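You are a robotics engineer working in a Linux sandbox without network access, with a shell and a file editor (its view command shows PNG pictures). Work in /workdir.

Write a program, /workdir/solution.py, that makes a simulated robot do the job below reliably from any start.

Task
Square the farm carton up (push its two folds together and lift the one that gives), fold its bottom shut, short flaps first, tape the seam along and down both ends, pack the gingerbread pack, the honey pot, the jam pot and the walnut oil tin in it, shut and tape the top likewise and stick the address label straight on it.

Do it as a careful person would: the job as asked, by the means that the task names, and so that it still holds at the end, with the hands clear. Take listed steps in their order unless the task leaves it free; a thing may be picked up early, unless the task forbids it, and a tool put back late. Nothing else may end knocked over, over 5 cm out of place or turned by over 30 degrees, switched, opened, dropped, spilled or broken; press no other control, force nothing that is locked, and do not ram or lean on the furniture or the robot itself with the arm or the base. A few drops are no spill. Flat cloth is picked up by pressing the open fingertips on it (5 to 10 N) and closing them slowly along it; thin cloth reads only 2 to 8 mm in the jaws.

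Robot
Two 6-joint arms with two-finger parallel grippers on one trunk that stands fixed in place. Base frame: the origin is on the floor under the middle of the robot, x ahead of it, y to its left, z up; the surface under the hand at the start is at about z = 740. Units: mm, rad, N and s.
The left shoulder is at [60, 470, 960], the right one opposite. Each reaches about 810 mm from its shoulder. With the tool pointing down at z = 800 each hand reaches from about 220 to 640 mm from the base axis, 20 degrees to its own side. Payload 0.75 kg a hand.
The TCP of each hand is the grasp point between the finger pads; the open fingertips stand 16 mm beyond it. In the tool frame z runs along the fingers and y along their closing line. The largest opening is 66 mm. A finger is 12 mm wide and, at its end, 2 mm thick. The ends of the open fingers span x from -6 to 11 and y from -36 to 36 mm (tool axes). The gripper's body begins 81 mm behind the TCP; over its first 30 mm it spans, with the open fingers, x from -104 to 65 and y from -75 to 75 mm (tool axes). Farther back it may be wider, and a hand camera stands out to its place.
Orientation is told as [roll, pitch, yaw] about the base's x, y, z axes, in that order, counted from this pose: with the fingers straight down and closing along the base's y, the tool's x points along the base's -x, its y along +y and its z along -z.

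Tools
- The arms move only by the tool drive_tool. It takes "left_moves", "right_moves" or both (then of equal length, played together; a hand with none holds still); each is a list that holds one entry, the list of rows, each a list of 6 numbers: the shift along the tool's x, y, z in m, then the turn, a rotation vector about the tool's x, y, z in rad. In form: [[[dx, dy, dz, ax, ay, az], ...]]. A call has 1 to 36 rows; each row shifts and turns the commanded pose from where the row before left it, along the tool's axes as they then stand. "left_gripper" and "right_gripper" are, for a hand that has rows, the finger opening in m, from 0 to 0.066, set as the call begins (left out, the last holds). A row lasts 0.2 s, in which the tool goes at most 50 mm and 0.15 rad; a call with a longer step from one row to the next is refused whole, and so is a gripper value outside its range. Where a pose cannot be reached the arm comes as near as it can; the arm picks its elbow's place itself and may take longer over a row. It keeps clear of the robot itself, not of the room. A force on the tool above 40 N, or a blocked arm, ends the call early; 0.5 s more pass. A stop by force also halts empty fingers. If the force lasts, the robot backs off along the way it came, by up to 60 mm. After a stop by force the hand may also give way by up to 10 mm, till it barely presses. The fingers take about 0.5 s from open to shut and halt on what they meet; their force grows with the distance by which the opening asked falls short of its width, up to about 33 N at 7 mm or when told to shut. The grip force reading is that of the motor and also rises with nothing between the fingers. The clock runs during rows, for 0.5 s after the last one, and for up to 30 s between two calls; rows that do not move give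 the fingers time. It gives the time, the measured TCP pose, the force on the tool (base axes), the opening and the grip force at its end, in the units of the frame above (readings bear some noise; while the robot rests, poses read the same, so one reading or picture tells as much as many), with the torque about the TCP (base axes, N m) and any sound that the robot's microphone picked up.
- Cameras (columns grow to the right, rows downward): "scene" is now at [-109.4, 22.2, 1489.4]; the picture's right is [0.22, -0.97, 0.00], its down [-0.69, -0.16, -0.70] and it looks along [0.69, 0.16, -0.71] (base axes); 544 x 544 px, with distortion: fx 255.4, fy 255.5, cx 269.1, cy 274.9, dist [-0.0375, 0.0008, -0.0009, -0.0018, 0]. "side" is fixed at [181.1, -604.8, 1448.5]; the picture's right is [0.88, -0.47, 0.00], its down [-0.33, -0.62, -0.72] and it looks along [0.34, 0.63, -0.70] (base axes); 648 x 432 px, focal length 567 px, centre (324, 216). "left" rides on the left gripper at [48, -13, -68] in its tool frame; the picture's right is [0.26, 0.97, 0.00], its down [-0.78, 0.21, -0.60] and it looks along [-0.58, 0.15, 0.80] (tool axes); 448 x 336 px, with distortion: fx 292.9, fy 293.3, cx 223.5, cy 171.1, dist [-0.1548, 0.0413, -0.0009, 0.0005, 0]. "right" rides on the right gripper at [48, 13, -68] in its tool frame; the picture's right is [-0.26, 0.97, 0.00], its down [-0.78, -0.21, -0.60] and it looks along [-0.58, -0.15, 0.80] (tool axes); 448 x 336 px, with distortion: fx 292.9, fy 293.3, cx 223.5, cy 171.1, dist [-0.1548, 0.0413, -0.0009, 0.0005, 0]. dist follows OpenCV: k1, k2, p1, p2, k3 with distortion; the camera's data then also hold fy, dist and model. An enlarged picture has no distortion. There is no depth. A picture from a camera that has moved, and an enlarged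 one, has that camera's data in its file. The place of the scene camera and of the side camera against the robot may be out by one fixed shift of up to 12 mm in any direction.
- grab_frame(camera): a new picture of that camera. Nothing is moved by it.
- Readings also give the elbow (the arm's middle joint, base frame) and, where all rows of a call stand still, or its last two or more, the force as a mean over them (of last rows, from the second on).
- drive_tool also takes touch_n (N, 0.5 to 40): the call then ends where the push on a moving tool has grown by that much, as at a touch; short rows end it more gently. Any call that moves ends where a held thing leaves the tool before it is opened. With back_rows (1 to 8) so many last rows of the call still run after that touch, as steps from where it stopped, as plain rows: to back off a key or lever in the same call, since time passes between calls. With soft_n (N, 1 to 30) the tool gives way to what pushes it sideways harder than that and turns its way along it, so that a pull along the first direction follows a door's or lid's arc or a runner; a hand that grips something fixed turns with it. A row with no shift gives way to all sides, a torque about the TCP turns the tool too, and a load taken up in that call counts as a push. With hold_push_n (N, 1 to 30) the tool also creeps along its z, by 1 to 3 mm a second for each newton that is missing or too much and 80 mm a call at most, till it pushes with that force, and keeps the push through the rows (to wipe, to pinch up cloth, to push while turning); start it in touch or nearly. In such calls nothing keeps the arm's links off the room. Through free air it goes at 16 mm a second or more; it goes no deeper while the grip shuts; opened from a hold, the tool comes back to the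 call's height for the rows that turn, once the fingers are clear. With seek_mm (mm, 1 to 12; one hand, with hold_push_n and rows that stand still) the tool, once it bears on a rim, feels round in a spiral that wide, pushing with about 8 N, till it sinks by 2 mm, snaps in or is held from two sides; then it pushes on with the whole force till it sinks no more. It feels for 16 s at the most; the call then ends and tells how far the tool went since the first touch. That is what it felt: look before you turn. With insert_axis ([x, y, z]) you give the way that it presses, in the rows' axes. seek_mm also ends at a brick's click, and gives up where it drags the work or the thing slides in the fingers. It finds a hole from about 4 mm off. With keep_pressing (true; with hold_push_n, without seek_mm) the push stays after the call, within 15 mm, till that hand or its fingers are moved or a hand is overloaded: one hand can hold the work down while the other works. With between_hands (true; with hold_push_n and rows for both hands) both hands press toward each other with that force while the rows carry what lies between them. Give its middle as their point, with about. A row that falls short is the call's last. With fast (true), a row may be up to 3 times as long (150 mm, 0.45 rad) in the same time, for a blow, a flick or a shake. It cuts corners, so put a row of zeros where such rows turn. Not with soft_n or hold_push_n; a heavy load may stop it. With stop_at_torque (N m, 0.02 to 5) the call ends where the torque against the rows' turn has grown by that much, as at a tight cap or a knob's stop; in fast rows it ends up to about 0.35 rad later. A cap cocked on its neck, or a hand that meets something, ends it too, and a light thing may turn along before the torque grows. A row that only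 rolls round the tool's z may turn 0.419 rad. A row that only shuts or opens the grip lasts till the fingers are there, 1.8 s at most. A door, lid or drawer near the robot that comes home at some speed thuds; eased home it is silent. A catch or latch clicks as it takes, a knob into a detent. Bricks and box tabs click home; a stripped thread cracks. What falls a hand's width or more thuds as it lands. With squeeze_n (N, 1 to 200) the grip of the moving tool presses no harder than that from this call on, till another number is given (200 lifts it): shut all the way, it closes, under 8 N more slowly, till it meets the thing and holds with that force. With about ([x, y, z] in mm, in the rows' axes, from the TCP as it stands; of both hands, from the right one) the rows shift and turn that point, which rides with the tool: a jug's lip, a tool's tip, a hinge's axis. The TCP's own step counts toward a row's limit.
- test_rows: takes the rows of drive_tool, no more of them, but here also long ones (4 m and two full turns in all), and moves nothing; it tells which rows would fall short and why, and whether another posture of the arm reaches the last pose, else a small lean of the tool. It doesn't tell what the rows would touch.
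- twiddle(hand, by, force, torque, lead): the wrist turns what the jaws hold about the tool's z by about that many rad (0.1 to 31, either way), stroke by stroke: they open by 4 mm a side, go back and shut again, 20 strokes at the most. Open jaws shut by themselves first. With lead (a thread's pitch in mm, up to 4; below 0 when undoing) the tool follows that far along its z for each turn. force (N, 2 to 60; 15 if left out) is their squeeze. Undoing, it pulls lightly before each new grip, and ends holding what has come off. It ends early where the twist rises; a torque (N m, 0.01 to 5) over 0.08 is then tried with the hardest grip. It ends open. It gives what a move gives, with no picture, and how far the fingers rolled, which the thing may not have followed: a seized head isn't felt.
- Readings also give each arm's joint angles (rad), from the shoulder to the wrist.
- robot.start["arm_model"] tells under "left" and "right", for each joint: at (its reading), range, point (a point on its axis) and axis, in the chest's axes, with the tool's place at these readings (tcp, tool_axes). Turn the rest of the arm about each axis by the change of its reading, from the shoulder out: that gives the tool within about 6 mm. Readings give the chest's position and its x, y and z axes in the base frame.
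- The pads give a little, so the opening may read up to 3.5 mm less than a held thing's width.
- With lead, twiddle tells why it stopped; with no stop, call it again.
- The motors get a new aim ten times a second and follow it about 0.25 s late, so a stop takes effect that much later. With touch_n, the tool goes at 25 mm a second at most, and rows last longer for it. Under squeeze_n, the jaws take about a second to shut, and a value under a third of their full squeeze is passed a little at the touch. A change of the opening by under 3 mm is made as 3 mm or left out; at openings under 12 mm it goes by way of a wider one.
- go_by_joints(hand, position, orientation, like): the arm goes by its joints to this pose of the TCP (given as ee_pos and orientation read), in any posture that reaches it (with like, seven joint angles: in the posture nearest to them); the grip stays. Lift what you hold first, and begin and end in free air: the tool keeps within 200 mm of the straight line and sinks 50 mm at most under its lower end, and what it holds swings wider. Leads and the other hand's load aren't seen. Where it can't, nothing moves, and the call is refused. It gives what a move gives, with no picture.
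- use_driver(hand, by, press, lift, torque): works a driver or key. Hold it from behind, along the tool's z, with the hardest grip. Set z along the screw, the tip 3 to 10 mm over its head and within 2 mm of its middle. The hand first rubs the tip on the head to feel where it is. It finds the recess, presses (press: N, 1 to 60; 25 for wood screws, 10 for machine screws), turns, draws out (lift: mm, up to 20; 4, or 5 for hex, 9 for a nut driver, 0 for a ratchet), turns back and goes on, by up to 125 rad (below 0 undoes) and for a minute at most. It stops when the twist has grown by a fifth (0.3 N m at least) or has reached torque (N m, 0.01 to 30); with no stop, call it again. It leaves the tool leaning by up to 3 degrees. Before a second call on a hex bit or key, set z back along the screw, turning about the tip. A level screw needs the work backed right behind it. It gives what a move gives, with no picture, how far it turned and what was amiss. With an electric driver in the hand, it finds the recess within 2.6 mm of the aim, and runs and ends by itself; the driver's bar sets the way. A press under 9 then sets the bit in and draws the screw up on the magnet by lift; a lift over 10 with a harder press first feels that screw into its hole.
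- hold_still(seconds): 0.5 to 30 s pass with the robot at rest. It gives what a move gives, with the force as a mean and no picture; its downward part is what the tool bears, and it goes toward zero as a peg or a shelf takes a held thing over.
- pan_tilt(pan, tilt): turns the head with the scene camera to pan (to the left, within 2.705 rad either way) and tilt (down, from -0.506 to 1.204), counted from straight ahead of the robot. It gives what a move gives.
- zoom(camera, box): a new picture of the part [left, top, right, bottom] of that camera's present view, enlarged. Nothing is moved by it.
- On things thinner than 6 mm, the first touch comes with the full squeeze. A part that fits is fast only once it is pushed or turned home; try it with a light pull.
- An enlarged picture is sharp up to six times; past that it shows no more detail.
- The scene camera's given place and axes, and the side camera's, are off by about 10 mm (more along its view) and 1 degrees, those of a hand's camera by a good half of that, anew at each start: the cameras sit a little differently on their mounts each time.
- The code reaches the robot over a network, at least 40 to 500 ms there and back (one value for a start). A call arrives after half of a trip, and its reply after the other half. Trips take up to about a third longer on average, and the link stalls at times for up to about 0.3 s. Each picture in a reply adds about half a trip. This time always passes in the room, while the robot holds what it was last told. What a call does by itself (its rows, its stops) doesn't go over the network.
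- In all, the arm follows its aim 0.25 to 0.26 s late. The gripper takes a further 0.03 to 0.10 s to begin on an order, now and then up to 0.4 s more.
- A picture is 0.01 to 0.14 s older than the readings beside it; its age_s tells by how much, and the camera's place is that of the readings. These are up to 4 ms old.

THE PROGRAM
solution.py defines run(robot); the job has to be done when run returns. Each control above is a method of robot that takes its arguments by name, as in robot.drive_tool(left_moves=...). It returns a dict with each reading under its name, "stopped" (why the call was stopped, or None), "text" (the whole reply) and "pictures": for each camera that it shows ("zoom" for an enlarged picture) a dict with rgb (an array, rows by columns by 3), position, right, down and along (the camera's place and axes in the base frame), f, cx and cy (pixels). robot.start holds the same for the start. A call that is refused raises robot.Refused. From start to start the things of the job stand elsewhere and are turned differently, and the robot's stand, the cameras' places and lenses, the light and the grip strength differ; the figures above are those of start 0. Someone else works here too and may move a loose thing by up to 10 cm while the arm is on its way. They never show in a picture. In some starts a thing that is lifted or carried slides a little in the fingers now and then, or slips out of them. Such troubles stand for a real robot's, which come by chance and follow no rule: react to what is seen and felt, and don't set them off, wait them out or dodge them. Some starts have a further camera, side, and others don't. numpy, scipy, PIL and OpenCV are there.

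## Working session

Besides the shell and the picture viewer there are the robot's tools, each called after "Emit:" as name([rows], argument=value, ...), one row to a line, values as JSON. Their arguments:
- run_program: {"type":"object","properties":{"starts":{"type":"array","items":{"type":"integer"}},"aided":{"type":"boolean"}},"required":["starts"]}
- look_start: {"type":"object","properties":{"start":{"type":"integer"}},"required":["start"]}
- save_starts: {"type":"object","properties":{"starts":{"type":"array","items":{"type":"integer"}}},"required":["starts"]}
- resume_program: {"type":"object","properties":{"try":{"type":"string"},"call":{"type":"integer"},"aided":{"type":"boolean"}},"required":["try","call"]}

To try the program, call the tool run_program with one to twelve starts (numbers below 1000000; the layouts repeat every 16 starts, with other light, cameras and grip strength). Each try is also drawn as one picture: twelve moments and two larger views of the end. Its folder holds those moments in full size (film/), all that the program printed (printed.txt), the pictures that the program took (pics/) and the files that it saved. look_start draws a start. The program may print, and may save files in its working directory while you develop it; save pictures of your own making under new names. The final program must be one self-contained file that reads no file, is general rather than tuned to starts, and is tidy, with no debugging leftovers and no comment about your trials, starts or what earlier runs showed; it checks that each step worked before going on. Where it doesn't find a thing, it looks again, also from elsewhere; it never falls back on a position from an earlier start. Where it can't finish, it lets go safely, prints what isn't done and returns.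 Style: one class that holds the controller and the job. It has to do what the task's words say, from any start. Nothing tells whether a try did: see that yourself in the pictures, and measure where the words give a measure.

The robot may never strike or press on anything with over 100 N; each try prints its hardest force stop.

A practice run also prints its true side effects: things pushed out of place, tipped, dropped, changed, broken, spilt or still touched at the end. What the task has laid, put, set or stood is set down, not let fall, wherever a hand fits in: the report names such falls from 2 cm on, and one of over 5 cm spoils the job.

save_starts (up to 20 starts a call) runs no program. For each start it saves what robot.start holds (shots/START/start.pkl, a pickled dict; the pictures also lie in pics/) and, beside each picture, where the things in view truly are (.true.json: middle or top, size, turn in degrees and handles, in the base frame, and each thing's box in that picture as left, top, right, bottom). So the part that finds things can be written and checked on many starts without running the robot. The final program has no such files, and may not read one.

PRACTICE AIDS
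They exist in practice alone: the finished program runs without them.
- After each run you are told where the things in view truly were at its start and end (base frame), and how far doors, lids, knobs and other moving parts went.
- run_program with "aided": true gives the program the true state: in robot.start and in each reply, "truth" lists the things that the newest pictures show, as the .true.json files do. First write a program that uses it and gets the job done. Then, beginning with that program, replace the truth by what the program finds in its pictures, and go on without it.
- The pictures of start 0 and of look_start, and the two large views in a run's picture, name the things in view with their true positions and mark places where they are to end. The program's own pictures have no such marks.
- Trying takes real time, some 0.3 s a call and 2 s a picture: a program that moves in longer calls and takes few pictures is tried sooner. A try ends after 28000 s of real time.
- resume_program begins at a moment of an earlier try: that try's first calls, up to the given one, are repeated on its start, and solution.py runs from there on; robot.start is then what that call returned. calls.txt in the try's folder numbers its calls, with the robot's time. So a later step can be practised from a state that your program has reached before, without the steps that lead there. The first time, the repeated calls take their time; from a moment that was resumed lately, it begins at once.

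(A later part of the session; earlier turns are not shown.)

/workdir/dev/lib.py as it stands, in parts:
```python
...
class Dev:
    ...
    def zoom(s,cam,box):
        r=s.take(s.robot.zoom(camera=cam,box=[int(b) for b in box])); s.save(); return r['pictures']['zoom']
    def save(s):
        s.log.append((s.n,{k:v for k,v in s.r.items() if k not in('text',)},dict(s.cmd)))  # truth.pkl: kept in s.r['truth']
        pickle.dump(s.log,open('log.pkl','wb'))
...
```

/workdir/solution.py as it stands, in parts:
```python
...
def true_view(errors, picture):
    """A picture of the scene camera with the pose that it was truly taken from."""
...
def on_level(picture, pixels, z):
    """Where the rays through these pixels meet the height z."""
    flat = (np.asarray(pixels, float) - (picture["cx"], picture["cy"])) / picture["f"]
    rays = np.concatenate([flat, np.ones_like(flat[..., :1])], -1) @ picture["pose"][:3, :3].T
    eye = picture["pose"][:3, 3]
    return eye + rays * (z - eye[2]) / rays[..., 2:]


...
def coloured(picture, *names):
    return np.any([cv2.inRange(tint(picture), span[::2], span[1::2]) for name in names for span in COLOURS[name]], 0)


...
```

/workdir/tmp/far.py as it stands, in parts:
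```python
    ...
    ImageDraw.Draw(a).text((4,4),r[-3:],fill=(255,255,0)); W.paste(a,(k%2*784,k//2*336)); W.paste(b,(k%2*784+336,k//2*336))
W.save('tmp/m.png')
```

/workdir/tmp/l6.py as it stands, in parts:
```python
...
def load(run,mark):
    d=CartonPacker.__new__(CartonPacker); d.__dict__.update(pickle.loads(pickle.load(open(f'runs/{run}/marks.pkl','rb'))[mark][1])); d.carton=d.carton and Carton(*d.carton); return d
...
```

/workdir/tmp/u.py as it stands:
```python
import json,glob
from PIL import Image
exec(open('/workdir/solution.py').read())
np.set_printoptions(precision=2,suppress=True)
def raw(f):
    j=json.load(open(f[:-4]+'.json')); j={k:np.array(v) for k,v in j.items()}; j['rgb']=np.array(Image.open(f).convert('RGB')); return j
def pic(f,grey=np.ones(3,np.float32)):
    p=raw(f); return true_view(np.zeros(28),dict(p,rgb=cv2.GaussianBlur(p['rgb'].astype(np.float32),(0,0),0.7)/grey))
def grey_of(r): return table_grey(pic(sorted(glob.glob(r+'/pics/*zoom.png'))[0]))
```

Emit:
run_program(starts=[154,159,164,165,166,167,168,169,170,171,172,173])

```text
start 154: the program ran to its end; ended at 910 s after 519 calls; force stops 0; side effects: none; picture: runs/177_start154/film.png
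truly, at the start (base frame, mm): farm carton middle [274.0, -55.0, 742.0], turned -68.0 degrees; gingerbread pack middle [279.0, 168.0, 761.0], turned 160.0 degrees; farm carton inside top [228.0, -74.0, 823.0], turned -68.0 degrees; honey pot middle [214.0, -417.0, 769.0], turned 2.0 degrees; jam pot middle [308.0, -416.0, 769.0], turned -97.0 degrees; walnut oil tin middle [340.0, 261.0, 774.0], turned 65.0 degrees; address label middle [539.0, 67.0, 815.0], turned -81.0 degrees; farm carton left top flap middle [348.0, 8.0, 748.0], turned to 0.0 degrees (shut 90.0, open 0.0); farm carton front top flap middle [363.0, -18.0, 742.0], turned to 0.0 degrees (shut 90.0, open 0.0); farm carton left wall middle [262.0, -27.0, 748.0], turned to 2.0 degrees (shut 90.0, open 0.0); farm carton back wall middle [334.0, -203.0, 751.0], turned to 178.0 degrees (shut 90.0, open 0.0); label feeder middle [572.0, 72.0, 777.0], turned -81.0 degrees; farm carton back bottom flap middle [245.0, -239.0, 751.0], turned to 0.0 degrees (shut 90.0, open 0.0); farm carton back top flap middle [424.0, -166.0, 751.0], turned to 0.0 degrees (shut 90.0, open 0.0); farm carton left bottom flap middle [177.0, -62.0, 748.0], turned to 0.0 degrees (shut 90.0, open 0.0); farm carton front bottom flap middle [185.0, -91.0, 742.0], turned to 0.0 degrees (shut 90.0, open 0.0)
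truly, at the end (base frame, mm): farm carton middle [351.0, -193.0, 797.0], turned 171.0 degrees; gingerbread pack middle [418.0, -116.0, 768.0], turned -99.0 degrees; farm carton inside top [364.0, -112.0, 748.0], turned 171.0 degrees; honey pot middle [362.0, -86.0, 772.0], turned -96.0 degrees; jam pot middle [354.0, -143.0, 772.0], turned -91.0 degrees; walnut oil tin middle [300.0, -104.0, 782.0], turned -10.0 degrees; address label middle [372.0, -76.0, 855.0], turned -97.0 degrees; red tape gun middle [431.0, -584.0, 769.0], turned -8.0 degrees; farm carton front top flap middle [357.0, -153.0, 853.0], turned to 89.9 degrees (shut 90.0, open 0.0)
truly, parts that move: farm carton left top flap turns from 90 (shut) to 0 (open) degrees: 0 at the start, 0 to 111.2 on the way, 90 at the end; farm carton front top flap turns from 90 (shut) to 0 (open) degrees: 0 at the start, -97.9 to 90.3 on the way, 89.9 at the end; farm carton left wall turns from 90 (shut) to 0 (open) degrees: 2 at the start, 2 to 133.8 on the way, 89.2 at the end; farm carton back wall turns from 90 (shut) to 0 (open) degrees: 178 at the start, 46.2 to 178 on the way, 90.8 at the end; farm carton back bottom flap turns from 90 (shut) to 0 (open) degrees: 0 at the start, -11.1 to 90.3 on the way, 90 at the end; farm carton back top flap turns from 90 (shut) to 0 (open) degrees: 0 at the start, -97.2 to 90.3 on the way, 90.3 at the end; farm carton left bottom flap turns from 90 (shut) to 0 (open) degrees: 0 at the start, 0 to 114.6 on the way, 89.7 at the end; farm carton front bottom flap turns from 90 (shut) to 0 (open) degrees: 0 at the start, -9 to 90.3 on the way, 90 at the end
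The carton is packed, taped and labelled.

start 159: the program ran to its end; ended at 1106 s after 525 calls; force stops 0; side effects: none; picture: runs/177_start159/film.png
truly, at the start (base frame, mm): farm carton middle [333.0, 18.0, 742.0], turned -95.0 degrees; gingerbread pack middle [268.0, 350.0, 761.0], turned -80.0 degrees; farm carton inside top [283.0, 22.0, 823.0], turned -95.0 degrees; honey pot middle [379.0, -346.0, 769.0], turned -155.0 degrees; jam pot middle [284.0, -328.0, 769.0], turned 17.0 degrees; walnut oil tin middle [287.0, 206.0, 774.0], turned -134.0 degrees; address label middle [475.0, 212.0, 815.0], turned -90.0 degrees; farm carton back wall middle [319.0, -141.0, 751.0], turned to 178.0 degrees (shut 90.0, open 0.0); farm carton back top flap middle [415.0, -150.0, 751.0], turned to 0.0 degrees (shut 90.0, open 0.0); farm carton back bottom flap middle [223.0, -133.0, 751.0], turned to 0.0 degrees (shut 90.0, open 0.0); label feeder middle [508.0, 212.0, 777.0], turned -90.0 degrees; farm carton left wall middle [336.0, 48.0, 748.0], turned to 2.0 degrees (shut 90.0, open 0.0); farm carton front top flap middle [429.0, 9.0, 742.0], turned to 0.0 degrees (shut 90.0, open 0.0); farm carton front bottom flap middle [237.0, 27.0, 742.0], turned to 0.0 degrees (shut 90.0, open 0.0); farm carton left top flap middle [428.0, 40.0, 748.0], turned to 0.0 degrees (shut 90.0, open 0.0); farm carton left bottom flap middle [243.0, 56.0, 748.0], turned to 0.0 degrees (shut 90.0, open 0.0)
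truly, at the end (base frame, mm): farm carton middle [352.0, -92.0, 797.0], turned 170.0 degrees; gingerbread pack middle [422.0, -22.0, 768.0], turned -99.0 degrees; farm carton inside top [366.0, -11.0, 748.0], turned 170.0 degrees; honey pot middle [367.0, 17.0, 772.0], turned -133.0 degrees; jam pot middle [357.0, -43.0, 772.0], turned 18.0 degrees; walnut oil tin middle [304.0, -2.0, 782.0], turned 171.0 degrees; address label middle [372.0, 26.0, 855.0], turned -101.0 degrees; red tape gun middle [467.0, -465.0, 769.0], turned -3.0 degrees
truly, parts that move: farm carton back wall turns from 90 (shut) to 0 (open) degrees: 178 at the start, 47 to 178 on the way, 92.1 at the end; farm carton back top flap turns from 90 (shut) to 0 (open) degrees: 0 at the start, -98.1 to 90.3 on the way, 90.3 at the end; farm carton back bottom flap turns from 90 (shut) to 0 (open) degrees: 0 at the start, -11.5 to 90.3 on the way, 90 at the end; farm carton left wall turns from 90 (shut) to 0 (open) degrees: 2 at the start, 2 to 133 on the way, 87.9 at the end; farm carton front top flap turns from 90 (shut) to 0 (open) degrees: 0 at the start, -100 to 90.3 on the way, 89.9 at the end; farm carton front bottom flap turns from 90 (shut) to 0 (open) degrees: 0 at the start, -9 to 90.3 on the way, 90 at the end; farm carton left top flap turns from 90 (shut) to 0 (open) degrees: 0 at the start, 0 to 115.3 on the way, 90 at the end; farm carton left bottom flap turns from 90 (shut) to 0 (open) degrees: 0 at the start, -0.1 to 116.6 on the way, 89.7 at the end
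The carton is packed, taped and labelled.

start 164: the program ran to its end; ended at 930 s after 506 calls; force stops 0; side effects: none; picture: runs/177_start164/film.png
truly, at the start (base frame, mm): farm carton middle [353.0, 99.0, 742.0], turned -107.0 degrees; gingerbread pack middle [310.0, 414.0, 761.0], turned 126.0 degrees; farm carton inside top [306.0, 114.0, 823.0], turned -107.0 degrees; honey pot middle [361.0, -263.0, 769.0], turned 77.0 degrees; jam pot middle [251.0, -282.0, 769.0], turned -79.0 degrees; walnut oil tin middle [342.0, 295.0, 774.0], turned 13.0 degrees; address label middle [539.0, 184.0, 815.0], turned -72.0 degrees; farm carton left bottom flap middle [274.0, 156.0, 748.0], turned to 0.0 degrees (shut 90.0, open 0.0); farm carton left wall middle [362.0, 128.0, 748.0], turned to 2.0 degrees (shut 90.0, open 0.0); farm carton front bottom flap middle [261.0, 128.0, 742.0], turned to 0.0 degrees (shut 90.0, open 0.0); farm carton back wall middle [305.0, -53.0, 751.0], turned to 178.0 degrees (shut 90.0, open 0.0); farm carton left top flap middle [450.0, 100.0, 748.0], turned to 0.0 degrees (shut 90.0, open 0.0); farm carton back bottom flap middle [213.0, -24.0, 751.0], turned to 0.0 degrees (shut 90.0, open 0.0); label feeder middle [570.0, 195.0, 777.0], turned -72.0 degrees; farm carton front top flap middle [445.0, 70.0, 742.0], turned to 0.0 degrees (shut 90.0, open 0.0); farm carton back top flap middle [397.0, -82.0, 751.0], turned to 0.0 degrees (shut 90.0, open 0.0)
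truly, at the end (base frame, mm): farm carton middle [343.0, -87.0, 797.0], turned 171.0 degrees; gingerbread pack middle [412.0, -15.0, 768.0], turned 81.0 degrees; farm carton inside top [356.0, -6.0, 748.0], turned 171.0 degrees; honey pot middle [356.0, 23.0, 772.0], turned 115.0 degrees; jam pot middle [347.0, -36.0, 772.0], turned -73.0 degrees; walnut oil tin middle [294.0, 4.0, 782.0], turned -9.0 degrees; address label middle [360.0, 33.0, 855.0], turned -100.0 degrees; red tape gun middle [408.0, -442.0, 769.0], turned 2.0 degrees
truly, parts that move: farm carton left bottom flap turns from 90 (shut) to 0 (open) degrees: 0 at the start, 0 to 117 on the way, 89.7 at the end; farm carton left wall turns from 90 (shut) to 0 (open) degrees: 2 at the start, 2 to 133.2 on the way, 89.2 at the end; farm carton front bottom flap turns from 90 (shut) to 0 (open) degrees: 0 at the start, -8.9 to 90.3 on the way, 90 at the end; farm carton back wall turns from 90 (shut) to 0 (open) degrees: 178 at the start, 46.8 to 178 on the way, 90.8 at the end; farm carton left top flap turns from 90 (shut) to 0 (open) degrees: 0 at the start, 0 to 113.2 on the way, 90 at the end; farm carton back bottom flap turns from 90 (shut) to 0 (open) degrees: 0 at the start, -9.3 to 90.3 on the way, 90 at the end; farm carton front top flap turns from 90 (shut) to 0 (open) degrees: 0 at the start, -99.9 to 90.3 on the way, 90 at the end; farm carton back top flap turns from 90 (shut) to 0 (open) degrees: 0 at the start, -100.2 to 90.3 on the way, 90.3 at the end
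The carton is packed, taped and labelled.

start 165: the program ran to its end; ended at 963 s after 520 calls; force stops 0; side effects: none; picture: runs/177_start165/film.png
truly, at the start (base frame, mm): farm carton middle [435.0, -48.0, 742.0], turned -94.0 degrees; gingerbread pack middle [317.0, 349.0, 761.0], turned 128.0 degrees; farm carton inside top [385.0, -45.0, 823.0], turned -94.0 degrees; honey pot middle [341.0, -358.0, 769.0], turned 92.0 degrees; jam pot middle [490.0, -348.0, 769.0], turned -120.0 degrees; walnut oil tin middle [268.0, 179.0, 774.0], turned 74.0 degrees; address label middle [469.0, 261.0, 815.0], turned -82.0 degrees; farm carton left bottom flap middle [344.0, -12.0, 748.0], turned to 0.0 degrees (shut 90.0, open 0.0); farm carton back wall middle [424.0, -208.0, 751.0], turned to 178.0 degrees (shut 90.0, open 0.0); farm carton back bottom flap middle [328.0, -201.0, 751.0], turned to 0.0 degrees (shut 90.0, open 0.0); farm carton right wall middle [422.0, -238.0, 745.0], turned to 2.0 degrees (shut 90.0, open 0.0); farm carton right bottom flap middle [330.0, -232.0, 745.0], turned to -0.0 degrees (shut 90.0, open 0.0); farm carton front bottom flap middle [338.0, -42.0, 742.0], turned to 0.0 degrees (shut 90.0, open 0.0); farm carton left wall middle [436.0, -18.0, 748.0], turned to 2.0 degrees (shut 90.0, open 0.0); farm carton back top flap middle [521.0, -214.0, 751.0], turned to 0.0 degrees (shut 90.0, open 0.0); label feeder middle [502.0, 265.0, 777.0], turned -82.0 degrees
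truly, at the end (base frame, mm): farm carton middle [347.0, -82.0, 797.0], turned 173.0 degrees; gingerbread pack middle [413.0, -8.0, 768.0], turned 83.0 degrees; farm carton inside top [357.0, -1.0, 748.0], turned 173.0 degrees; honey pot middle [355.0, 29.0, 772.0], turned 100.0 degrees; jam pot middle [348.0, -30.0, 772.0], turned -111.0 degrees; walnut oil tin middle [293.0, 5.0, 782.0], turned -8.0 degrees; address label middle [360.0, 36.0, 855.0], turned -98.0 degrees; red tape gun middle [404.0, -520.0, 769.0], turned 4.0 degrees
truly, parts that move: farm carton left bottom flap turns from 90 (shut) to 0 (open) degrees: 0 at the start, 0 to 115 on the way, 89.7 at the end; farm carton back wall turns from 90 (shut) to 0 (open) degrees: 178 at the start, 47 to 178 on the way, 90.9 at the end; farm carton back bottom flap turns from 90 (shut) to 0 (open) degrees: 0 at the start, -9.8 to 90.3 on the way, 90 at the end; farm carton right wall turns from 90 (shut) to 0 (open) degrees: 2 at the start, 2 to 133 on the way, 89.1 at the end; farm carton right bottom flap turns from 90 (shut) to 0 (open) degrees: -0 at the start, -0.9 to 118.1 on the way, 89.7 at the end; farm carton front bottom flap turns from 90 (shut) to 0 (open) degrees: 0 at the start, -9.3 to 90.3 on the way, 90 at the end; farm carton left wall turns from 90 (shut) to 0 (open) degrees: 2 at the start, 2 to 133 on the way, 89.1 at the end; farm carton back top flap turns from 90 (shut) to 0 (open) degrees: 0 at the start, -96.5 to 90.3 on the way, 90.3 at the end
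The carton is packed, taped and labelled.

start 166: the program ran to its end; ended at 888 s after 502 calls; force stops 0; side effects: none; picture: runs/177_start166/film.png
truly, at the start (base frame, mm): gingerbread pack middle [251.0, 327.0, 761.0], turned -13.0 degrees; farm carton inside top [290.0, 88.0, 823.0], turned -99.0 degrees; honey pot middle [218.0, -236.0, 769.0], turned 55.0 degrees; jam pot middle [384.0, -225.0, 769.0], turned -70.0 degrees; walnut oil tin middle [313.0, 449.0, 774.0], turned -149.0 degrees; address label middle [383.0, 306.0, 815.0], turned -75.0 degrees; farm carton back wall middle [314.0, -77.0, 751.0], turned to 178.0 degrees (shut 90.0, open 0.0); farm carton back top flap middle [409.0, -93.0, 751.0], turned to 0.0 degrees (shut 90.0, open 0.0); farm carton back bottom flap middle [219.0, -62.0, 751.0], turned to 0.0 degrees (shut 90.0, open 0.0); farm carton front top flap middle [434.0, 65.0, 742.0], turned to 0.0 degrees (shut 90.0, open 0.0); farm carton left wall middle [344.0, 110.0, 748.0], turned to 2.0 degrees (shut 90.0, open 0.0); farm carton left top flap middle [435.0, 96.0, 748.0], turned to 0.0 degrees (shut 90.0, open 0.0); farm carton front bottom flap middle [244.0, 96.0, 742.0], turned to 0.0 degrees (shut 90.0, open 0.0); farm carton left bottom flap middle [252.0, 125.0, 748.0], turned to 0.0 degrees (shut 90.0, open 0.0); label feeder middle [414.0, 315.0, 777.0], turned -75.0 degrees; leaflet middle [626.0, 27.0, 873.0], turned -83.0 degrees
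truly, at the end (base frame, mm): gingerbread pack middle [415.0, -17.0, 768.0], turned 82.0 degrees; farm carton inside top [360.0, -7.0, 748.0], turned 171.0 degrees; honey pot middle [358.0, 23.0, 772.0], turned 62.0 degrees; jam pot middle [349.0, -36.0, 772.0], turned -78.0 degrees; walnut oil tin middle [294.0, 3.0, 782.0], turned 171.0 degrees; address label middle [365.0, 26.0, 855.0], turned -100.0 degrees; red tape gun middle [402.0, -382.0, 769.0], turned 9.0 degrees; label feeder middle [416.0, 314.0, 777.0], turned -74.0 degrees
truly, parts that move: farm carton back wall turns from 90 (shut) to 0 (open) degrees: 178 at the start, 46 to 178 on the way, 91.6 at the end; farm carton back top flap turns from 90 (shut) to 0 (open) degrees: 0 at the start, -99.8 to 90.3 on the way, 90.3 at the end; farm carton back bottom flap turns from 90 (shut) to 0 (open) degrees: 0 at the start, -11.4 to 90.3 on the way, 90 at the end; farm carton front top flap turns from 90 (shut) to 0 (open) degrees: 0 at the start, -100.1 to 90.3 on the way, 90 at the end; farm carton left wall turns from 90 (shut) to 0 (open) degrees: 2 at the start, 2 to 134 on the way, 88.4 at the end; farm carton left top flap turns from 90 (shut) to 0 (open) degrees: 0 at the start, 0 to 114.6 on the way, 90 at the end; farm carton front bottom flap turns from 90 (shut) to 0 (open) degrees: 0 at the start, -9.2 to 90.3 on the way, 90 at the end; farm carton left bottom flap turns from 90 (shut) to 0 (open) degrees: 0 at the start, -0.1 to 116.5 on the way, 89.7 at the end
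The carton is packed, taped and labelled.

start 167: the program ran to its end; ended at 907 s after 506 calls; force stops 0; side effects: none; picture: runs/177_start167/film.png
truly, at the start (base frame, mm): gingerbread pack middle [386.0, 346.0, 761.0], turned -158.0 degrees; farm carton inside top [306.0, 7.0, 823.0], turned -98.0 degrees; honey pot middle [367.0, -349.0, 769.0], turned 76.0 degrees; jam pot middle [553.0, -354.0, 769.0], turned -130.0 degrees; walnut oil tin middle [630.0, 96.0, 774.0], turned 21.0 degrees; address label middle [470.0, 186.0, 815.0], turned -92.0 degrees; farm carton back wall middle [333.0, -158.0, 751.0], turned to 178.0 degrees (shut 90.0, open 0.0); farm carton right wall middle [329.0, -188.0, 745.0], turned to 2.0 degrees (shut 90.0, open 0.0); farm carton back bottom flap middle [238.0, -145.0, 751.0], turned to 0.0 degrees (shut 90.0, open 0.0); farm carton back top flap middle [429.0, -171.0, 751.0], turned to 0.0 degrees (shut 90.0, open 0.0); farm carton right bottom flap middle [237.0, -175.0, 745.0], turned to -0.0 degrees (shut 90.0, open 0.0); farm carton right top flap middle [421.0, -200.0, 745.0], turned to -0.0 degrees (shut 90.0, open 0.0); farm carton left wall middle [359.0, 30.0, 748.0], turned to 2.0 degrees (shut 90.0, open 0.0); farm carton front bottom flap middle [260.0, 14.0, 742.0], turned to 0.0 degrees (shut 90.0, open 0.0); farm carton front top flap middle [450.0, -13.0, 742.0], turned to 0.0 degrees (shut 90.0, open 0.0); farm carton left bottom flap middle [268.0, 43.0, 748.0], turned to 0.0 degrees (shut 90.0, open 0.0)
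truly, at the end (base frame, mm): gingerbread pack middle [418.0, -10.0, 768.0], turned -98.0 degrees; farm carton inside top [365.0, -5.0, 748.0], turned 172.0 degrees; honey pot middle [360.0, 25.0, 772.0], turned 70.0 degrees; jam pot middle [355.0, -35.0, 772.0], turned -125.0 degrees; walnut oil tin middle [299.0, 3.0, 782.0], turned -7.0 degrees; address label middle [369.0, 29.0, 855.0], turned -100.0 degrees; red tape gun middle [430.0, -556.0, 769.0], turned 1.0 degrees
truly, parts that move: farm carton back wall turns from 90 (shut) to 0 (open) degrees: 178 at the start, 46 to 178 on the way, 92.2 at the end; farm carton right wall turns from 90 (shut) to 0 (open) degrees: 2 at the start, 2 to 134 on the way, 87.8 at the end; farm carton back bottom flap turns from 90 (shut) to 0 (open) degrees: 0 at the start, -11.7 to 90.3 on the way, 90 at the end; farm carton back top flap turns from 90 (shut) to 0 (open) degrees: 0 at the start, -99 to 90.3 on the way, 90.3 at the end; farm carton right bottom flap turns from 90 (shut) to 0 (open) degrees: -0 at the start, -0 to 118.1 on the way, 89.7 at the end; farm carton right top flap turns from 90 (shut) to 0 (open) degrees: -0 at the start, -0 to 110.4 on the way, 90 at the end; farm carton left wall turns from 90 (shut) to 0 (open) degrees: 2 at the start, 2 to 134 on the way, 87.8 at the end; farm carton front bottom flap turns from 90 (shut) to 0 (open) degrees: 0 at the start, -9.1 to 90.3 on the way, 90 at the end
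The carton is packed, taped and labelled.

start 168: the program ran to its end; ended at 921 s after 515 calls; force stops 0; side effects: none; picture: runs/177_start168/film.png
truly, at the start (base frame, mm): farm carton middle [450.0, -40.0, 742.0], turned -90.0 degrees; gingerbread pack middle [372.0, 336.0, 761.0], turned 129.0 degrees; farm carton inside top [400.0, -40.0, 823.0], turned -90.0 degrees; honey pot middle [328.0, -372.0, 769.0], turned -177.0 degrees; jam pot middle [514.0, -386.0, 769.0], turned -32.0 degrees; walnut oil tin middle [431.0, 117.0, 774.0], turned 152.0 degrees; address label middle [548.0, 200.0, 815.0], turned -90.0 degrees; farm carton back bottom flap middle [354.0, -200.0, 751.0], turned to 0.0 degrees (shut 90.0, open 0.0); farm carton front bottom flap middle [354.0, -40.0, 742.0], turned to 0.0 degrees (shut 90.0, open 0.0); farm carton left bottom flap middle [358.0, -10.0, 748.0], turned to 0.0 degrees (shut 90.0, open 0.0); farm carton back wall middle [450.0, -200.0, 751.0], turned to 178.0 degrees (shut 90.0, open 0.0); farm carton left wall middle [450.0, -10.0, 748.0], turned to 2.0 degrees (shut 90.0, open 0.0); farm carton right wall middle [450.0, -230.0, 745.0], turned to 2.0 degrees (shut 90.0, open 0.0); farm carton back top flap middle [546.0, -200.0, 751.0], turned to 0.0 degrees (shut 90.0, open 0.0); label feeder middle [581.0, 200.0, 777.0], turned -90.0 degrees; farm carton left top flap middle [542.0, -10.0, 748.0], turned to 0.0 degrees (shut 90.0, open 0.0)
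truly, at the end (base frame, mm): farm carton middle [344.0, -85.0, 797.0], turned 169.0 degrees; gingerbread pack middle [412.0, -15.0, 768.0], turned 80.0 degrees; farm carton inside top [359.0, -5.0, 748.0], turned 169.0 degrees; honey pot middle [357.0, 26.0, 774.0], turned -171.0 degrees; jam pot middle [347.0, -34.0, 772.0], turned -26.0 degrees; walnut oil tin middle [287.0, 7.0, 782.0], turned 169.0 degrees; address label middle [358.0, 31.0, 855.0], turned -101.0 degrees; red tape gun middle [474.0, -514.0, 769.0], turned 6.0 degrees
truly, parts that move: farm carton back bottom flap turns from 90 (shut) to 0 (open) degrees: 0 at the start, -10 to 90.3 on the way, 90 at the end; farm carton front bottom flap turns from 90 (shut) to 0 (open) degrees: 0 at the start, -9.1 to 90.3 on the way, 90 at the end; farm carton left bottom flap turns from 90 (shut) to 0 (open) degrees: 0 at the start, -0.3 to 115.5 on the way, 89.7 at the end; farm carton back wall turns from 90 (shut) to 0 (open) degrees: 178 at the start, 47.2 to 178 on the way, 92 at the end; farm carton left wall turns from 90 (shut) to 0 (open) degrees: 2 at the start, 2 to 132.8 on the way, 88 at the end; farm carton right wall turns from 90 (shut) to 0 (open) degrees: 2 at the start, 2 to 132.8 on the way, 88 at the end; farm carton back top flap turns from 90 (shut) to 0 (open) degrees: 0 at the start, -97.6 to 90.3 on the way, 90.3 at the end; farm carton left top flap turns from 90 (shut) to 0 (open) degrees: 0 at the start, -0.1 to 112.3 on the way, 90 at the end
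The carton is packed, taped and labelled.

start 169: the program ran to its end; ended at 930 s after 489 calls; force stops 0; side effects: none; picture: runs/177_start169/film.png
truly, at the start (base frame, mm): farm carton middle [438.0, 39.0, 742.0], turned -104.0 degrees; gingerbread pack middle [307.0, 352.0, 761.0], turned -106.0 degrees; farm carton inside top [390.0, 50.0, 823.0], turned -104.0 degrees; honey pot middle [291.0, -316.0, 769.0], turned -117.0 degrees; jam pot middle [568.0, -313.0, 769.0], turned -39.0 degrees; walnut oil tin middle [287.0, 227.0, 774.0], turned 71.0 degrees; address label middle [447.0, 257.0, 815.0], turned -76.0 degrees; farm carton back bottom flap middle [307.0, -94.0, 751.0], turned to 0.0 degrees (shut 90.0, open 0.0); farm carton back wall middle [400.0, -117.0, 751.0], turned to 178.0 degrees (shut 90.0, open 0.0); farm carton left bottom flap middle [356.0, 90.0, 748.0], turned to 0.0 degrees (shut 90.0, open 0.0); farm carton back top flap middle [494.0, -140.0, 751.0], turned to 0.0 degrees (shut 90.0, open 0.0); farm carton front bottom flap middle [345.0, 62.0, 742.0], turned to 0.0 degrees (shut 90.0, open 0.0); label feeder middle [479.0, 265.0, 777.0], turned -76.0 degrees; farm carton left wall middle [446.0, 68.0, 748.0], turned to 2.0 degrees (shut 90.0, open 0.0); farm carton front top flap middle [532.0, 16.0, 742.0], turned to 0.0 degrees (shut 90.0, open 0.0); farm carton left top flap middle [535.0, 46.0, 748.0], turned to 0.0 degrees (shut 90.0, open 0.0)
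truly, at the end (base frame, mm): farm carton middle [352.0, -85.0, 797.0], turned 171.0 degrees; gingerbread pack middle [419.0, -10.0, 768.0], turned -98.0 degrees; farm carton inside top [364.0, -4.0, 748.0], turned 171.0 degrees; honey pot middle [361.0, 26.0, 772.0], turned -110.0 degrees; jam pot middle [354.0, -33.0, 772.0], turned -17.0 degrees; walnut oil tin middle [299.0, 8.0, 782.0], turned -8.0 degrees; address label middle [370.0, 35.0, 855.0], turned -97.0 degrees; red tape gun middle [474.0, -490.0, 769.0], turned -10.0 degrees; label feeder middle [480.0, 264.0, 777.0], turned -76.0 degrees
truly, parts that move: farm carton back bottom flap turns from 90 (shut) to 0 (open) degrees: 0 at the start, -10.8 to 90.3 on the way, 90 at the end; farm carton back wall turns from 90 (shut) to 0 (open) degrees: 178 at the start, 47.3 to 178 on the way, 92.2 at the end; farm carton left bottom flap turns from 90 (shut) to 0 (open) degrees: 0 at the start, 0 to 115.7 on the way, 89.7 at the end; farm carton back top flap turns from 90 (shut) to 0 (open) degrees: 0 at the start, -100.8 to 90.3 on the way, 90.3 at the end; farm carton front bottom flap turns from 90 (shut) to 0 (open) degrees: 0 at the start, -9.4 to 90.3 on the way, 90 at the end; farm carton left wall turns from 90 (shut) to 0 (open) degrees: 2 at the start, 2 to 132.7 on the way, 87.8 at the end; farm carton front top flap turns from 90 (shut) to 0 (open) degrees: 0 at the start, -99.1 to 90.3 on the way, 90 at the end; farm carton left top flap turns from 90 (shut) to 0 (open) degrees: 0 at the start, 0 to 114.1 on the way, 90 at the end
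The carton is packed, taped and labelled.

start 170: the program ran to its end; ended at 980 s after 518 calls; force stops 0; side effects: none; picture: runs/177_start170/film.png
truly, at the start (base frame, mm): gingerbread pack middle [279.0, 168.0, 761.0], turned 160.0 degrees; farm carton inside top [228.0, -74.0, 823.0], turned -68.0 degrees; honey pot middle [214.0, -417.0, 769.0], turned 2.0 degrees; jam pot middle [308.0, -416.0, 769.0], turned -97.0 degrees; walnut oil tin middle [340.0, 261.0, 774.0], turned 65.0 degrees; address label middle [539.0, 67.0, 815.0], turned -81.0 degrees; farm carton left top flap middle [348.0, 8.0, 748.0], turned to 0.0 degrees (shut 90.0, open 0.0); farm carton front top flap middle [363.0, -18.0, 742.0], turned to 0.0 degrees (shut 90.0, open 0.0); farm carton left wall middle [262.0, -27.0, 748.0], turned to 2.0 degrees (shut 90.0, open 0.0); farm carton back wall middle [334.0, -203.0, 751.0], turned to 178.0 degrees (shut 90.0, open 0.0); label feeder middle [572.0, 72.0, 777.0], turned -81.0 degrees; farm carton back top flap middle [424.0, -166.0, 751.0], turned to 0.0 degrees (shut 90.0, open 0.0); farm carton back bottom flap middle [245.0, -239.0, 751.0], turned to 0.0 degrees (shut 90.0, open 0.0); farm carton left bottom flap middle [177.0, -62.0, 748.0], turned to 0.0 degrees (shut 90.0, open 0.0); leaflet middle [678.0, -241.0, 873.0], turned -104.0 degrees
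truly, at the end (base frame, mm): farm carton middle [349.0, -190.0, 797.0], turned 170.0 degrees; gingerbread pack middle [419.0, -117.0, 768.0], turned -101.0 degrees; farm carton inside top [364.0, -109.0, 748.0], turned 170.0 degrees; honey pot middle [362.0, -80.0, 772.0], turned -97.0 degrees; jam pot middle [353.0, -139.0, 772.0], turned -92.0 degrees; walnut oil tin middle [300.0, -99.0, 782.0], turned -11.0 degrees; address label middle [368.0, -73.0, 855.0], turned -101.0 degrees; red tape gun middle [429.0, -591.0, 769.0], turned -13.0 degrees; farm carton front top flap middle [357.0, -150.0, 853.0], turned to 90.0 degrees (shut 90.0, open 0.0)
truly, parts that move: farm carton left top flap turns from 90 (shut) to 0 (open) degrees: 0 at the start, 0 to 112.3 on the way, 90 at the end; farm carton front top flap turns from 90 (shut) to 0 (open) degrees: 0 at the start, -97.7 to 90.3 on the way, 90 at the end; farm carton left wall turns from 90 (shut) to 0 (open) degrees: 2 at the start, 2 to 133.6 on the way, 87.9 at the end; farm carton back wall turns from 90 (shut) to 0 (open) degrees: 178 at the start, 46.4 to 178 on the way, 92.1 at the end; farm carton back top flap turns from 90 (shut) to 0 (open) degrees: 0 at the start, -96.4 to 90.3 on the way, 90.3 at the end; farm carton back bottom flap turns from 90 (shut) to 0 (open) degrees: 0 at the start, -8.5 to 90.3 on the way, 90 at the end; farm carton left bottom flap turns from 90 (shut) to 0 (open) degrees: 0 at the start, 0 to 115.2 on the way, 89.7 at the end; farm carton front bottom flap turns from 90 (shut) to 0 (open) degrees: 0 at the start, -8.9 to 90.3 on the way, 90 at the end
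The carton is packed, taped and labelled.

start 171: the program ran to its end; ended at 1020 s after 528 calls; force stops 0; side effects: none; picture: runs/177_start171/film.png
truly, at the start (base frame, mm): gingerbread pack middle [387.0, 261.0, 761.0], turned 153.0 degrees; farm carton inside top [262.0, 49.0, 823.0], turned -99.0 degrees; honey pot middle [315.0, -329.0, 769.0], turned -44.0 degrees; jam pot middle [463.0, -335.0, 769.0], turned -163.0 degrees; walnut oil tin middle [571.0, 112.0, 774.0], turned 166.0 degrees; address label middle [524.0, 265.0, 815.0], turned -120.0 degrees; farm carton back top flap middle [382.0, -131.0, 751.0], turned to 0.0 degrees (shut 90.0, open 0.0); farm carton back wall middle [287.0, -117.0, 751.0], turned to 178.0 degrees (shut 90.0, open 0.0); farm carton right top flap middle [374.0, -160.0, 745.0], turned to -0.0 degrees (shut 90.0, open 0.0); farm carton right wall middle [282.0, -147.0, 745.0], turned to 2.0 degrees (shut 90.0, open 0.0); label feeder middle [553.0, 248.0, 777.0], turned -120.0 degrees; farm carton front top flap middle [406.0, 27.0, 742.0], turned to 0.0 degrees (shut 90.0, open 0.0); farm carton left wall middle [315.0, 71.0, 748.0], turned to 2.0 degrees (shut 90.0, open 0.0); farm carton back bottom flap middle [191.0, -102.0, 751.0], turned to 0.0 degrees (shut 90.0, open 0.0); farm carton left top flap middle [407.0, 57.0, 748.0], turned to 0.0 degrees (shut 90.0, open 0.0); farm carton right bottom flap middle [191.0, -132.0, 745.0], turned to -0.0 degrees (shut 90.0, open 0.0)
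truly, at the end (base frame, mm): gingerbread pack middle [414.0, -13.0, 768.0], turned -99.0 degrees; farm carton inside top [361.0, -9.0, 748.0], turned 171.0 degrees; honey pot middle [358.0, 19.0, 772.0], turned -52.0 degrees; jam pot middle [350.0, -37.0, 772.0], turned -156.0 degrees; walnut oil tin middle [298.0, 1.0, 782.0], turned 170.0 degrees; address label middle [365.0, 30.0, 855.0], turned -100.0 degrees; red tape gun middle [365.0, -471.0, 769.0], turned -11.0 degrees
truly, parts that move: farm carton back top flap turns from 90 (shut) to 0 (open) degrees: 0 at the start, -98.5 to 90.3 on the way, 90.3 at the end; farm carton back wall turns from 90 (shut) to 0 (open) degrees: 178 at the start, 45.9 to 178 on the way, 92.1 at the end; farm carton right top flap turns from 90 (shut) to 0 (open) degrees: -0 at the start, -0 to 114 on the way, 90 at the end; farm carton right wall turns from 90 (shut) to 0 (open) degrees: 2 at the start, 2 to 134.1 on the way, 87.9 at the end; farm carton front top flap turns from 90 (shut) to 0 (open) degrees: 0 at the start, -98.5 to 90.3 on the way, 89.9 at the end; farm carton left wall turns from 90 (shut) to 0 (open) degrees: 2 at the start, 2 to 134.1 on the way, 87.9 at the end; farm carton back bottom flap turns from 90 (shut) to 0 (open) degrees: 0 at the start, -11 to 90.3 on the way, 90 at the end; farm carton left top flap turns from 90 (shut) to 0 (open) degrees: 0 at the start, 0 to 112.4 on the way, 90 at the end
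The carton is packed, taped and labelled.

start 172: the program ran to its end; ended at 1109 s after 551 calls; force stops 0; side effects: none; picture: runs/177_start172/film.png
truly, at the start (base frame, mm): farm carton middle [400.0, -40.0, 742.0], turned -90.0 degrees; gingerbread pack middle [360.0, 322.0, 761.0], turned -69.0 degrees; farm carton inside top [350.0, -40.0, 823.0], turned -90.0 degrees; honey pot middle [310.0, -380.0, 769.0], turned -90.0 degrees; jam pot middle [384.0, -382.0, 769.0], turned -62.0 degrees; walnut oil tin middle [252.0, 181.0, 774.0], turned 102.0 degrees; address label middle [498.0, 200.0, 815.0], turned -90.0 degrees; farm carton back wall middle [400.0, -200.0, 751.0], turned to 178.0 degrees (shut 90.0, open 0.0); farm carton back bottom flap middle [304.0, -200.0, 751.0], turned to 0.0 degrees (shut 90.0, open 0.0); farm carton back top flap middle [496.0, -200.0, 751.0], turned to 0.0 degrees (shut 90.0, open 0.0); farm carton left bottom flap middle [308.0, -10.0, 748.0], turned to 0.0 degrees (shut 90.0, open 0.0); farm carton front bottom flap middle [304.0, -40.0, 742.0], turned to 0.0 degrees (shut 90.0, open 0.0); farm carton left wall middle [400.0, -10.0, 748.0], turned to 2.0 degrees (shut 90.0, open 0.0); label feeder middle [531.0, 200.0, 777.0], turned -90.0 degrees; farm carton front top flap middle [496.0, -40.0, 742.0], turned to 0.0 degrees (shut 90.0, open 0.0); farm carton left top flap middle [492.0, -10.0, 748.0], turned to 0.0 degrees (shut 90.0, open 0.0)
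truly, at the end (base frame, mm): farm carton middle [358.0, -88.0, 797.0], turned 173.0 degrees; gingerbread pack middle [425.0, -14.0, 768.0], turned -97.0 degrees; farm carton inside top [369.0, -6.0, 748.0], turned 173.0 degrees; honey pot middle [368.0, 22.0, 772.0], turned -97.0 degrees; jam pot middle [359.0, -37.0, 772.0], turned -57.0 degrees; walnut oil tin middle [304.0, 3.0, 782.0], turned -9.0 degrees; address label middle [372.0, 31.0, 855.0], turned -98.0 degrees; red tape gun middle [427.0, -512.0, 769.0], turned 4.0 degrees
truly, parts that move: farm carton back wall turns from 90 (shut) to 0 (open) degrees: 178 at the start, 47.2 to 178 on the way, 90.8 at the end; farm carton back bottom flap turns from 90 (shut) to 0 (open) degrees: 0 at the start, -11 to 90.3 on the way, 90 at the end; farm carton back top flap turns from 90 (shut) to 0 (open) degrees: 0 at the start, -99.6 to 90.3 on the way, 90.3 at the end; farm carton left bottom flap turns from 90 (shut) to 0 (open) degrees: 0 at the start, 0 to 115.4 on the way, 89.7 at the end; farm carton front bottom flap turns from 90 (shut) to 0 (open) degrees: 0 at the start, -9.1 to 90.3 on the way, 90 at the end; farm carton left wall turns from 90 (shut) to 0 (open) degrees: 2 at the start, 2 to 132.8 on the way, 89.2 at the end; farm carton front top flap turns from 90 (shut) to 0 (open) degrees: 0 at the start, -99.6 to 90.3 on the way, 89.9 at the end; farm carton left top flap turns from 90 (shut) to 0 (open) degrees: 0 at the start, 0 to 114.4 on the way, 90 at the end
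The carton is packed, taped and labelled.

start 173: the program ran to its end; ended at 908 s after 507 calls; force stops 0; side effects: none; picture: runs/177_start173/film.png
truly, at the start (base frame, mm): gingerbread pack middle [252.0, 254.0, 761.0], turned -9.0 degrees; farm carton inside top [255.0, 34.0, 823.0], turned -79.0 degrees; honey pot middle [326.0, -258.0, 769.0], turned -73.0 degrees; jam pot middle [480.0, -259.0, 769.0], turned -63.0 degrees; walnut oil tin middle [340.0, 421.0, 774.0], turned -41.0 degrees; address label middle [520.0, 270.0, 815.0], turned -67.0 degrees; farm carton back wall middle [336.0, -113.0, 751.0], turned to 178.0 degrees (shut 90.0, open 0.0); farm carton back top flap middle [430.0, -94.0, 751.0], turned to 0.0 degrees (shut 90.0, open 0.0); farm carton back bottom flap middle [241.0, -132.0, 751.0], turned to 0.0 degrees (shut 90.0, open 0.0); farm carton front top flap middle [398.0, 63.0, 742.0], turned to 0.0 degrees (shut 90.0, open 0.0); farm carton left wall middle [298.0, 73.0, 748.0], turned to 2.0 degrees (shut 90.0, open 0.0); farm carton left top flap middle [389.0, 92.0, 748.0], turned to 0.0 degrees (shut 90.0, open 0.0); farm carton front bottom flap middle [210.0, 25.0, 742.0], turned to 0.0 degrees (shut 90.0, open 0.0); farm carton left bottom flap middle [207.0, 55.0, 748.0], turned to 0.0 degrees (shut 90.0, open 0.0); leaflet middle [676.0, -96.0, 873.0], turned -75.0 degrees; red tape gun middle [453.0, -420.0, 769.0], turned 4.0 degrees
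truly, at the end (base frame, mm): farm carton middle [361.0, -79.0, 797.0], turned 174.0 degrees; gingerbread pack middle [426.0, 2.0, 768.0], turned 85.0 degrees; farm carton inside top [369.0, 2.0, 748.0], turned 174.0 degrees; jam pot middle [361.0, -30.0, 772.0], turned -67.0 degrees; walnut oil tin middle [305.0, 11.0, 782.0], turned -5.0 degrees; address label middle [372.0, 37.0, 855.0], turned -97.0 degrees; red tape gun middle [461.0, -414.0, 769.0], turned 5.0 degrees
truly, parts that move: farm carton back wall turns from 90 (shut) to 0 (open) degrees: 178 at the start, 47.2 to 178 on the way, 92.3 at the end; farm carton back top flap turns from 90 (shut) to 0 (open) degrees: 0 at the start, -100.1 to 90.3 on the way, 90.3 at the end; farm carton back bottom flap turns from 90 (shut) to 0 (open) degrees: 0 at the start, -12.4 to 90.3 on the way, 90 at the end; farm carton front top flap turns from 90 (shut) to 0 (open) degrees: 0 at the start, -99 to 90.3 on the way, 90.1 at the end; farm carton left wall turns from 90 (shut) to 0 (open) degrees: 2 at the start, 2 to 132.8 on the way, 87.7 at the end; farm carton left top flap turns from 90 (shut) to 0 (open) degrees: 0 at the start, 0 to 113.3 on the way, 90 at the end; farm carton front bottom flap turns from 90 (shut) to 0 (open) degrees: 0 at the start, -8.8 to 90.3 on the way, 90 at the end; farm carton left bottom flap turns from 90 (shut) to 0 (open) degrees: 0 at the start, -0.9 to 115.9 on the way, 89.7 at the end
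The carton is packed, taped and labelled.
```

```bash
cd /workdir; cmp solution.py tmp/final_177.py && cmp solution.py runs/177_start173/solution.py && echo same; python3 - <<'E'
exec(open('tmp/u.py').read())
from PIL import ImageDraw
w=230; R=sorted(glob.glob('runs/177_start*')); W=Image.new('RGB',(8*w,6*w))
for k,r in enumerate(R):
    fs={int(f.split('/')[-1].split('_')[0]):f for f in glob.glob(r+'/pics/*zoom.png')}; N=sorted(fs); g=grey_of(r)
    info={}
    for n in N:
        if n<250: continue
        j=json.load(open(fs[n][:-4]+'.json')); p=true_view(np.zeros(28),{k_:np.array(v) for k_,v in j.items()})
        info[n]=(round(j['f']),on_level(p,(272,272),850))
    # the tape checks are the two close-ups of the carton's upper face before the label is fetched
    gaps=[(a,b-a) for a,b in zip(N,N[1:])]
    b=next(n for n in N if n>280 and sum(m in fs for m in range(n,n+4))>=3 and n-1 not in fs)
    b=min(n for n in N if n>b)
    label=N[-2]; i=N.index(label); top=N[i-5]
    packed=[n for n in N if b<n<top and abs(info[n][1][1])<60 and abs(info[n][1][0]-350)<70 and coloured(pic(fs[n],g),'purple')[200:400,180:380].sum()>150]
    packed=packed[min(1,len(packed)-1)]
    print(r[-3:],b,packed,top,label,end=' | ')
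    for j,(n,box) in enumerate(((b,(40,70,504,534)),(packed,(140,150,404,414)),(top,(40,70,504,534)),(label,(70,70,474,474)))):
        a=Image.open(fs[n]).convert('RGB').crop(box).resize((w,w),Image.LANCZOS); ImageDraw.Draw(a).text((4,4),f"{r[-3:]} {('bottom','packed','top','label')[j]}",fill=(255,255,0)); W.paste(a,((k%2*4+j)*w,k//2*w))
W.save('tmp/m.png')
E
```

```text
same
154 327 434 516 572 | 159 348 454 537 584 | 164 323 428 512 559 | 165 338 443 526 573 | 166 324 429 508 554 | 167 326 432 513 560 | 168 341 445 523 570 | 169 308 414 496 543 | 170 323 430 516 572 | 171 339 444 537 584 | 172 368 472 563 610 | 173 331 436 514 561 | 
```

View /workdir/tmp/m.png

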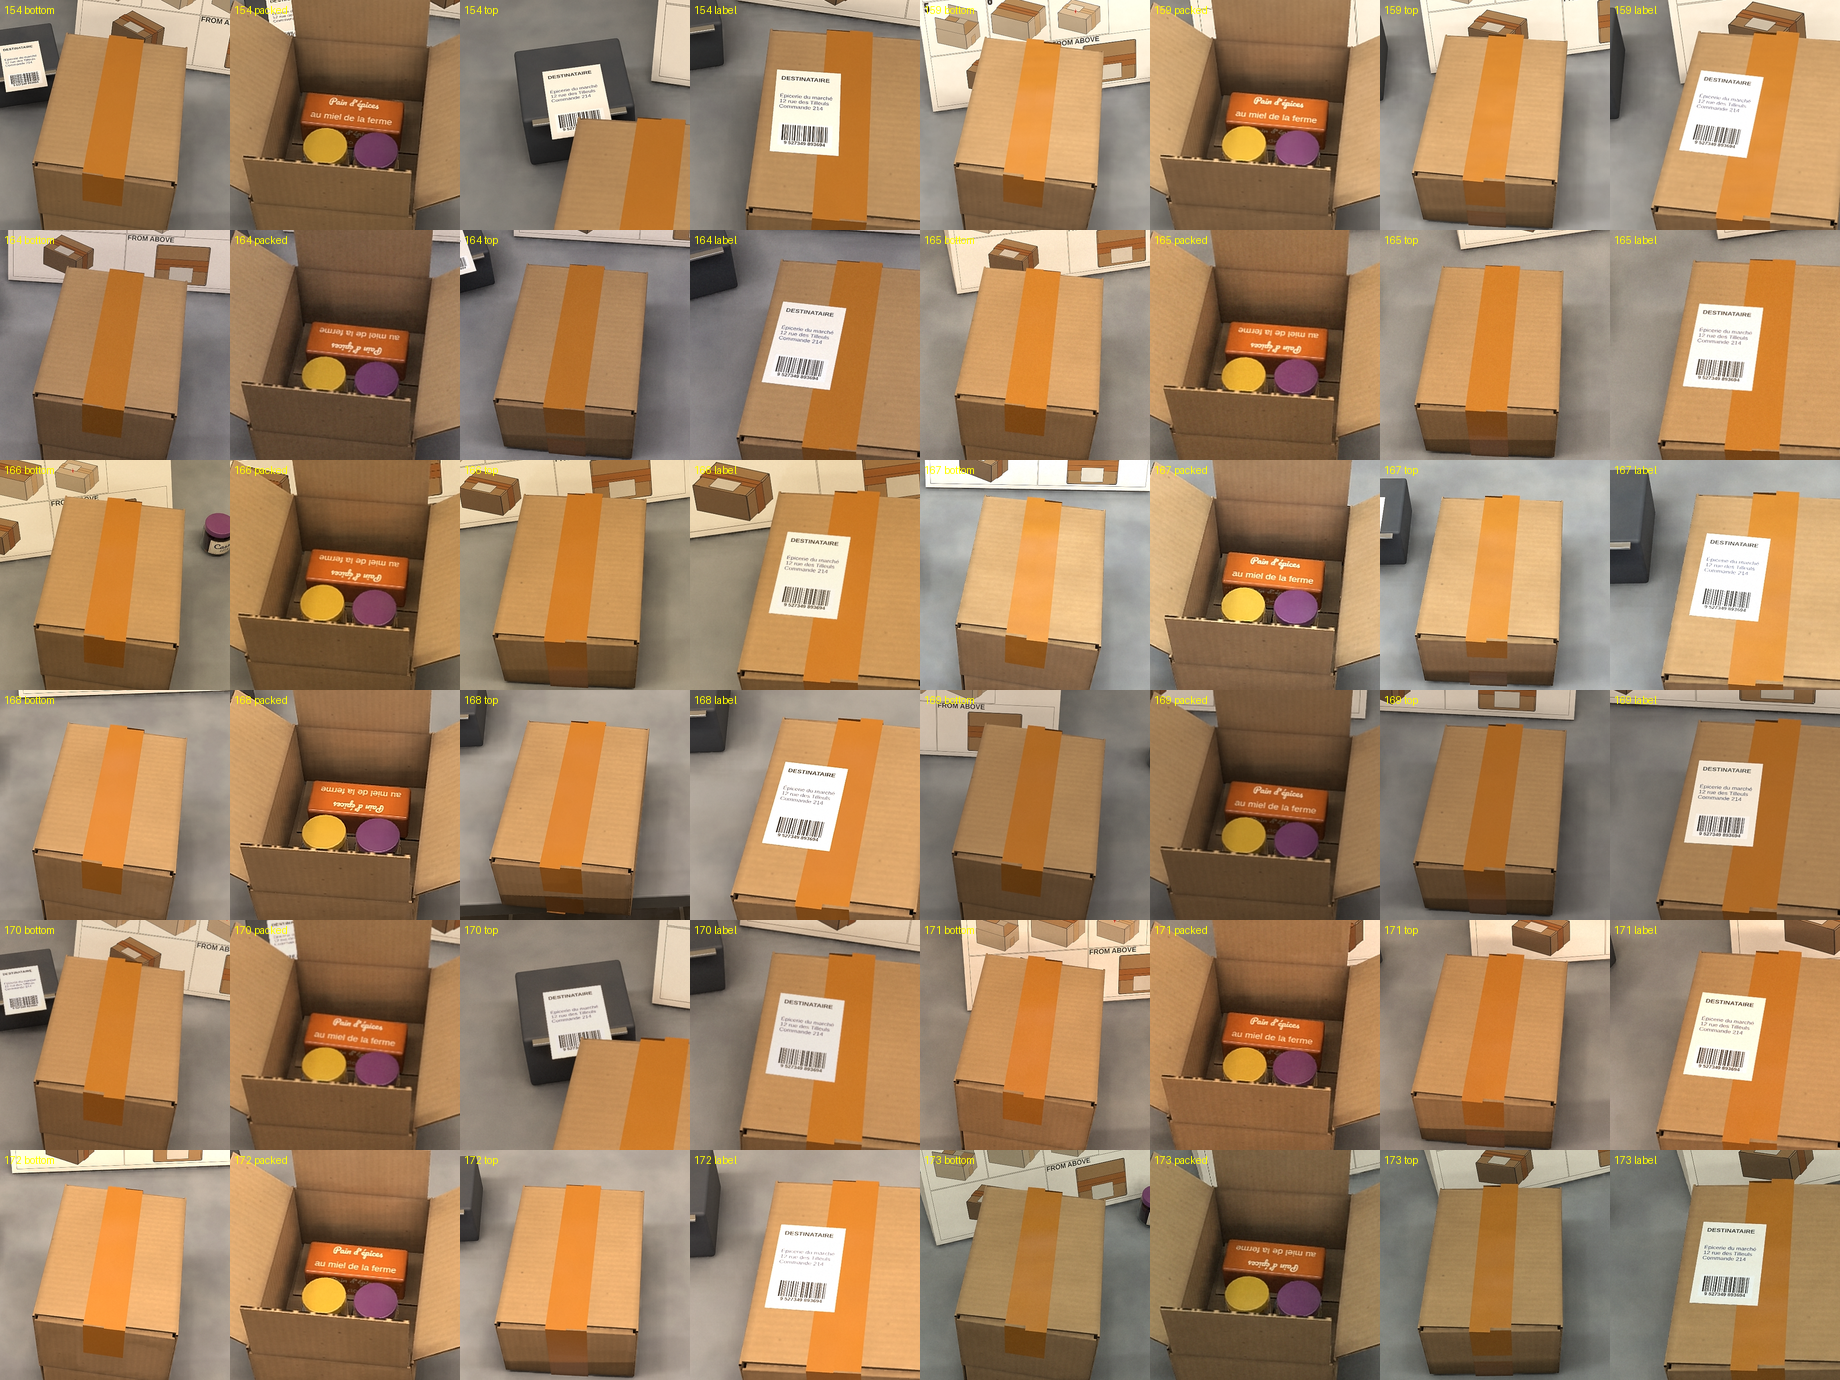

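```bash
cd /workdir; python3 - <<'E'
import glob
from PIL import Image
W=Image.new('RGB',(700,350))
for k,(s,n) in enumerate((('154',515),('170',515))):
    fs={int(f.split('/')[-1].split('_')[0]):f for f in glob.glob(f'runs/177_start{s}/pics/*zoom.png')}
    W.paste(Image.open(fs[max(m for m in fs if m<=n)]).convert('RGB').resize((350,350)),(k*350,0))
W.save('tmp/m.png')
E
grep -n -i -E "#.*(trial|run [0-9]|start [0-9]|debug|todo|earlier)|truth|pickle|[^_a-z]open\(" solution.py; grep -c "^class " solution.py; grep -n "^class \|print(" solution.py | cut -c1-110; cmp solution.py tmp/final_177.py && echo final
```

```text
3
47:class Failed(Exception):
51:class Stopped(Failed):
629:class CartonPacker:
2113:                print(f"Stopped, because {failure}. Not done: {', '.join(name for name, _ in steps[done:]
2116:            print("The carton is packed, taped and labelled.")
2118:            print(f"On the way, {'; '.join(self.mishaps)}.")
final
```

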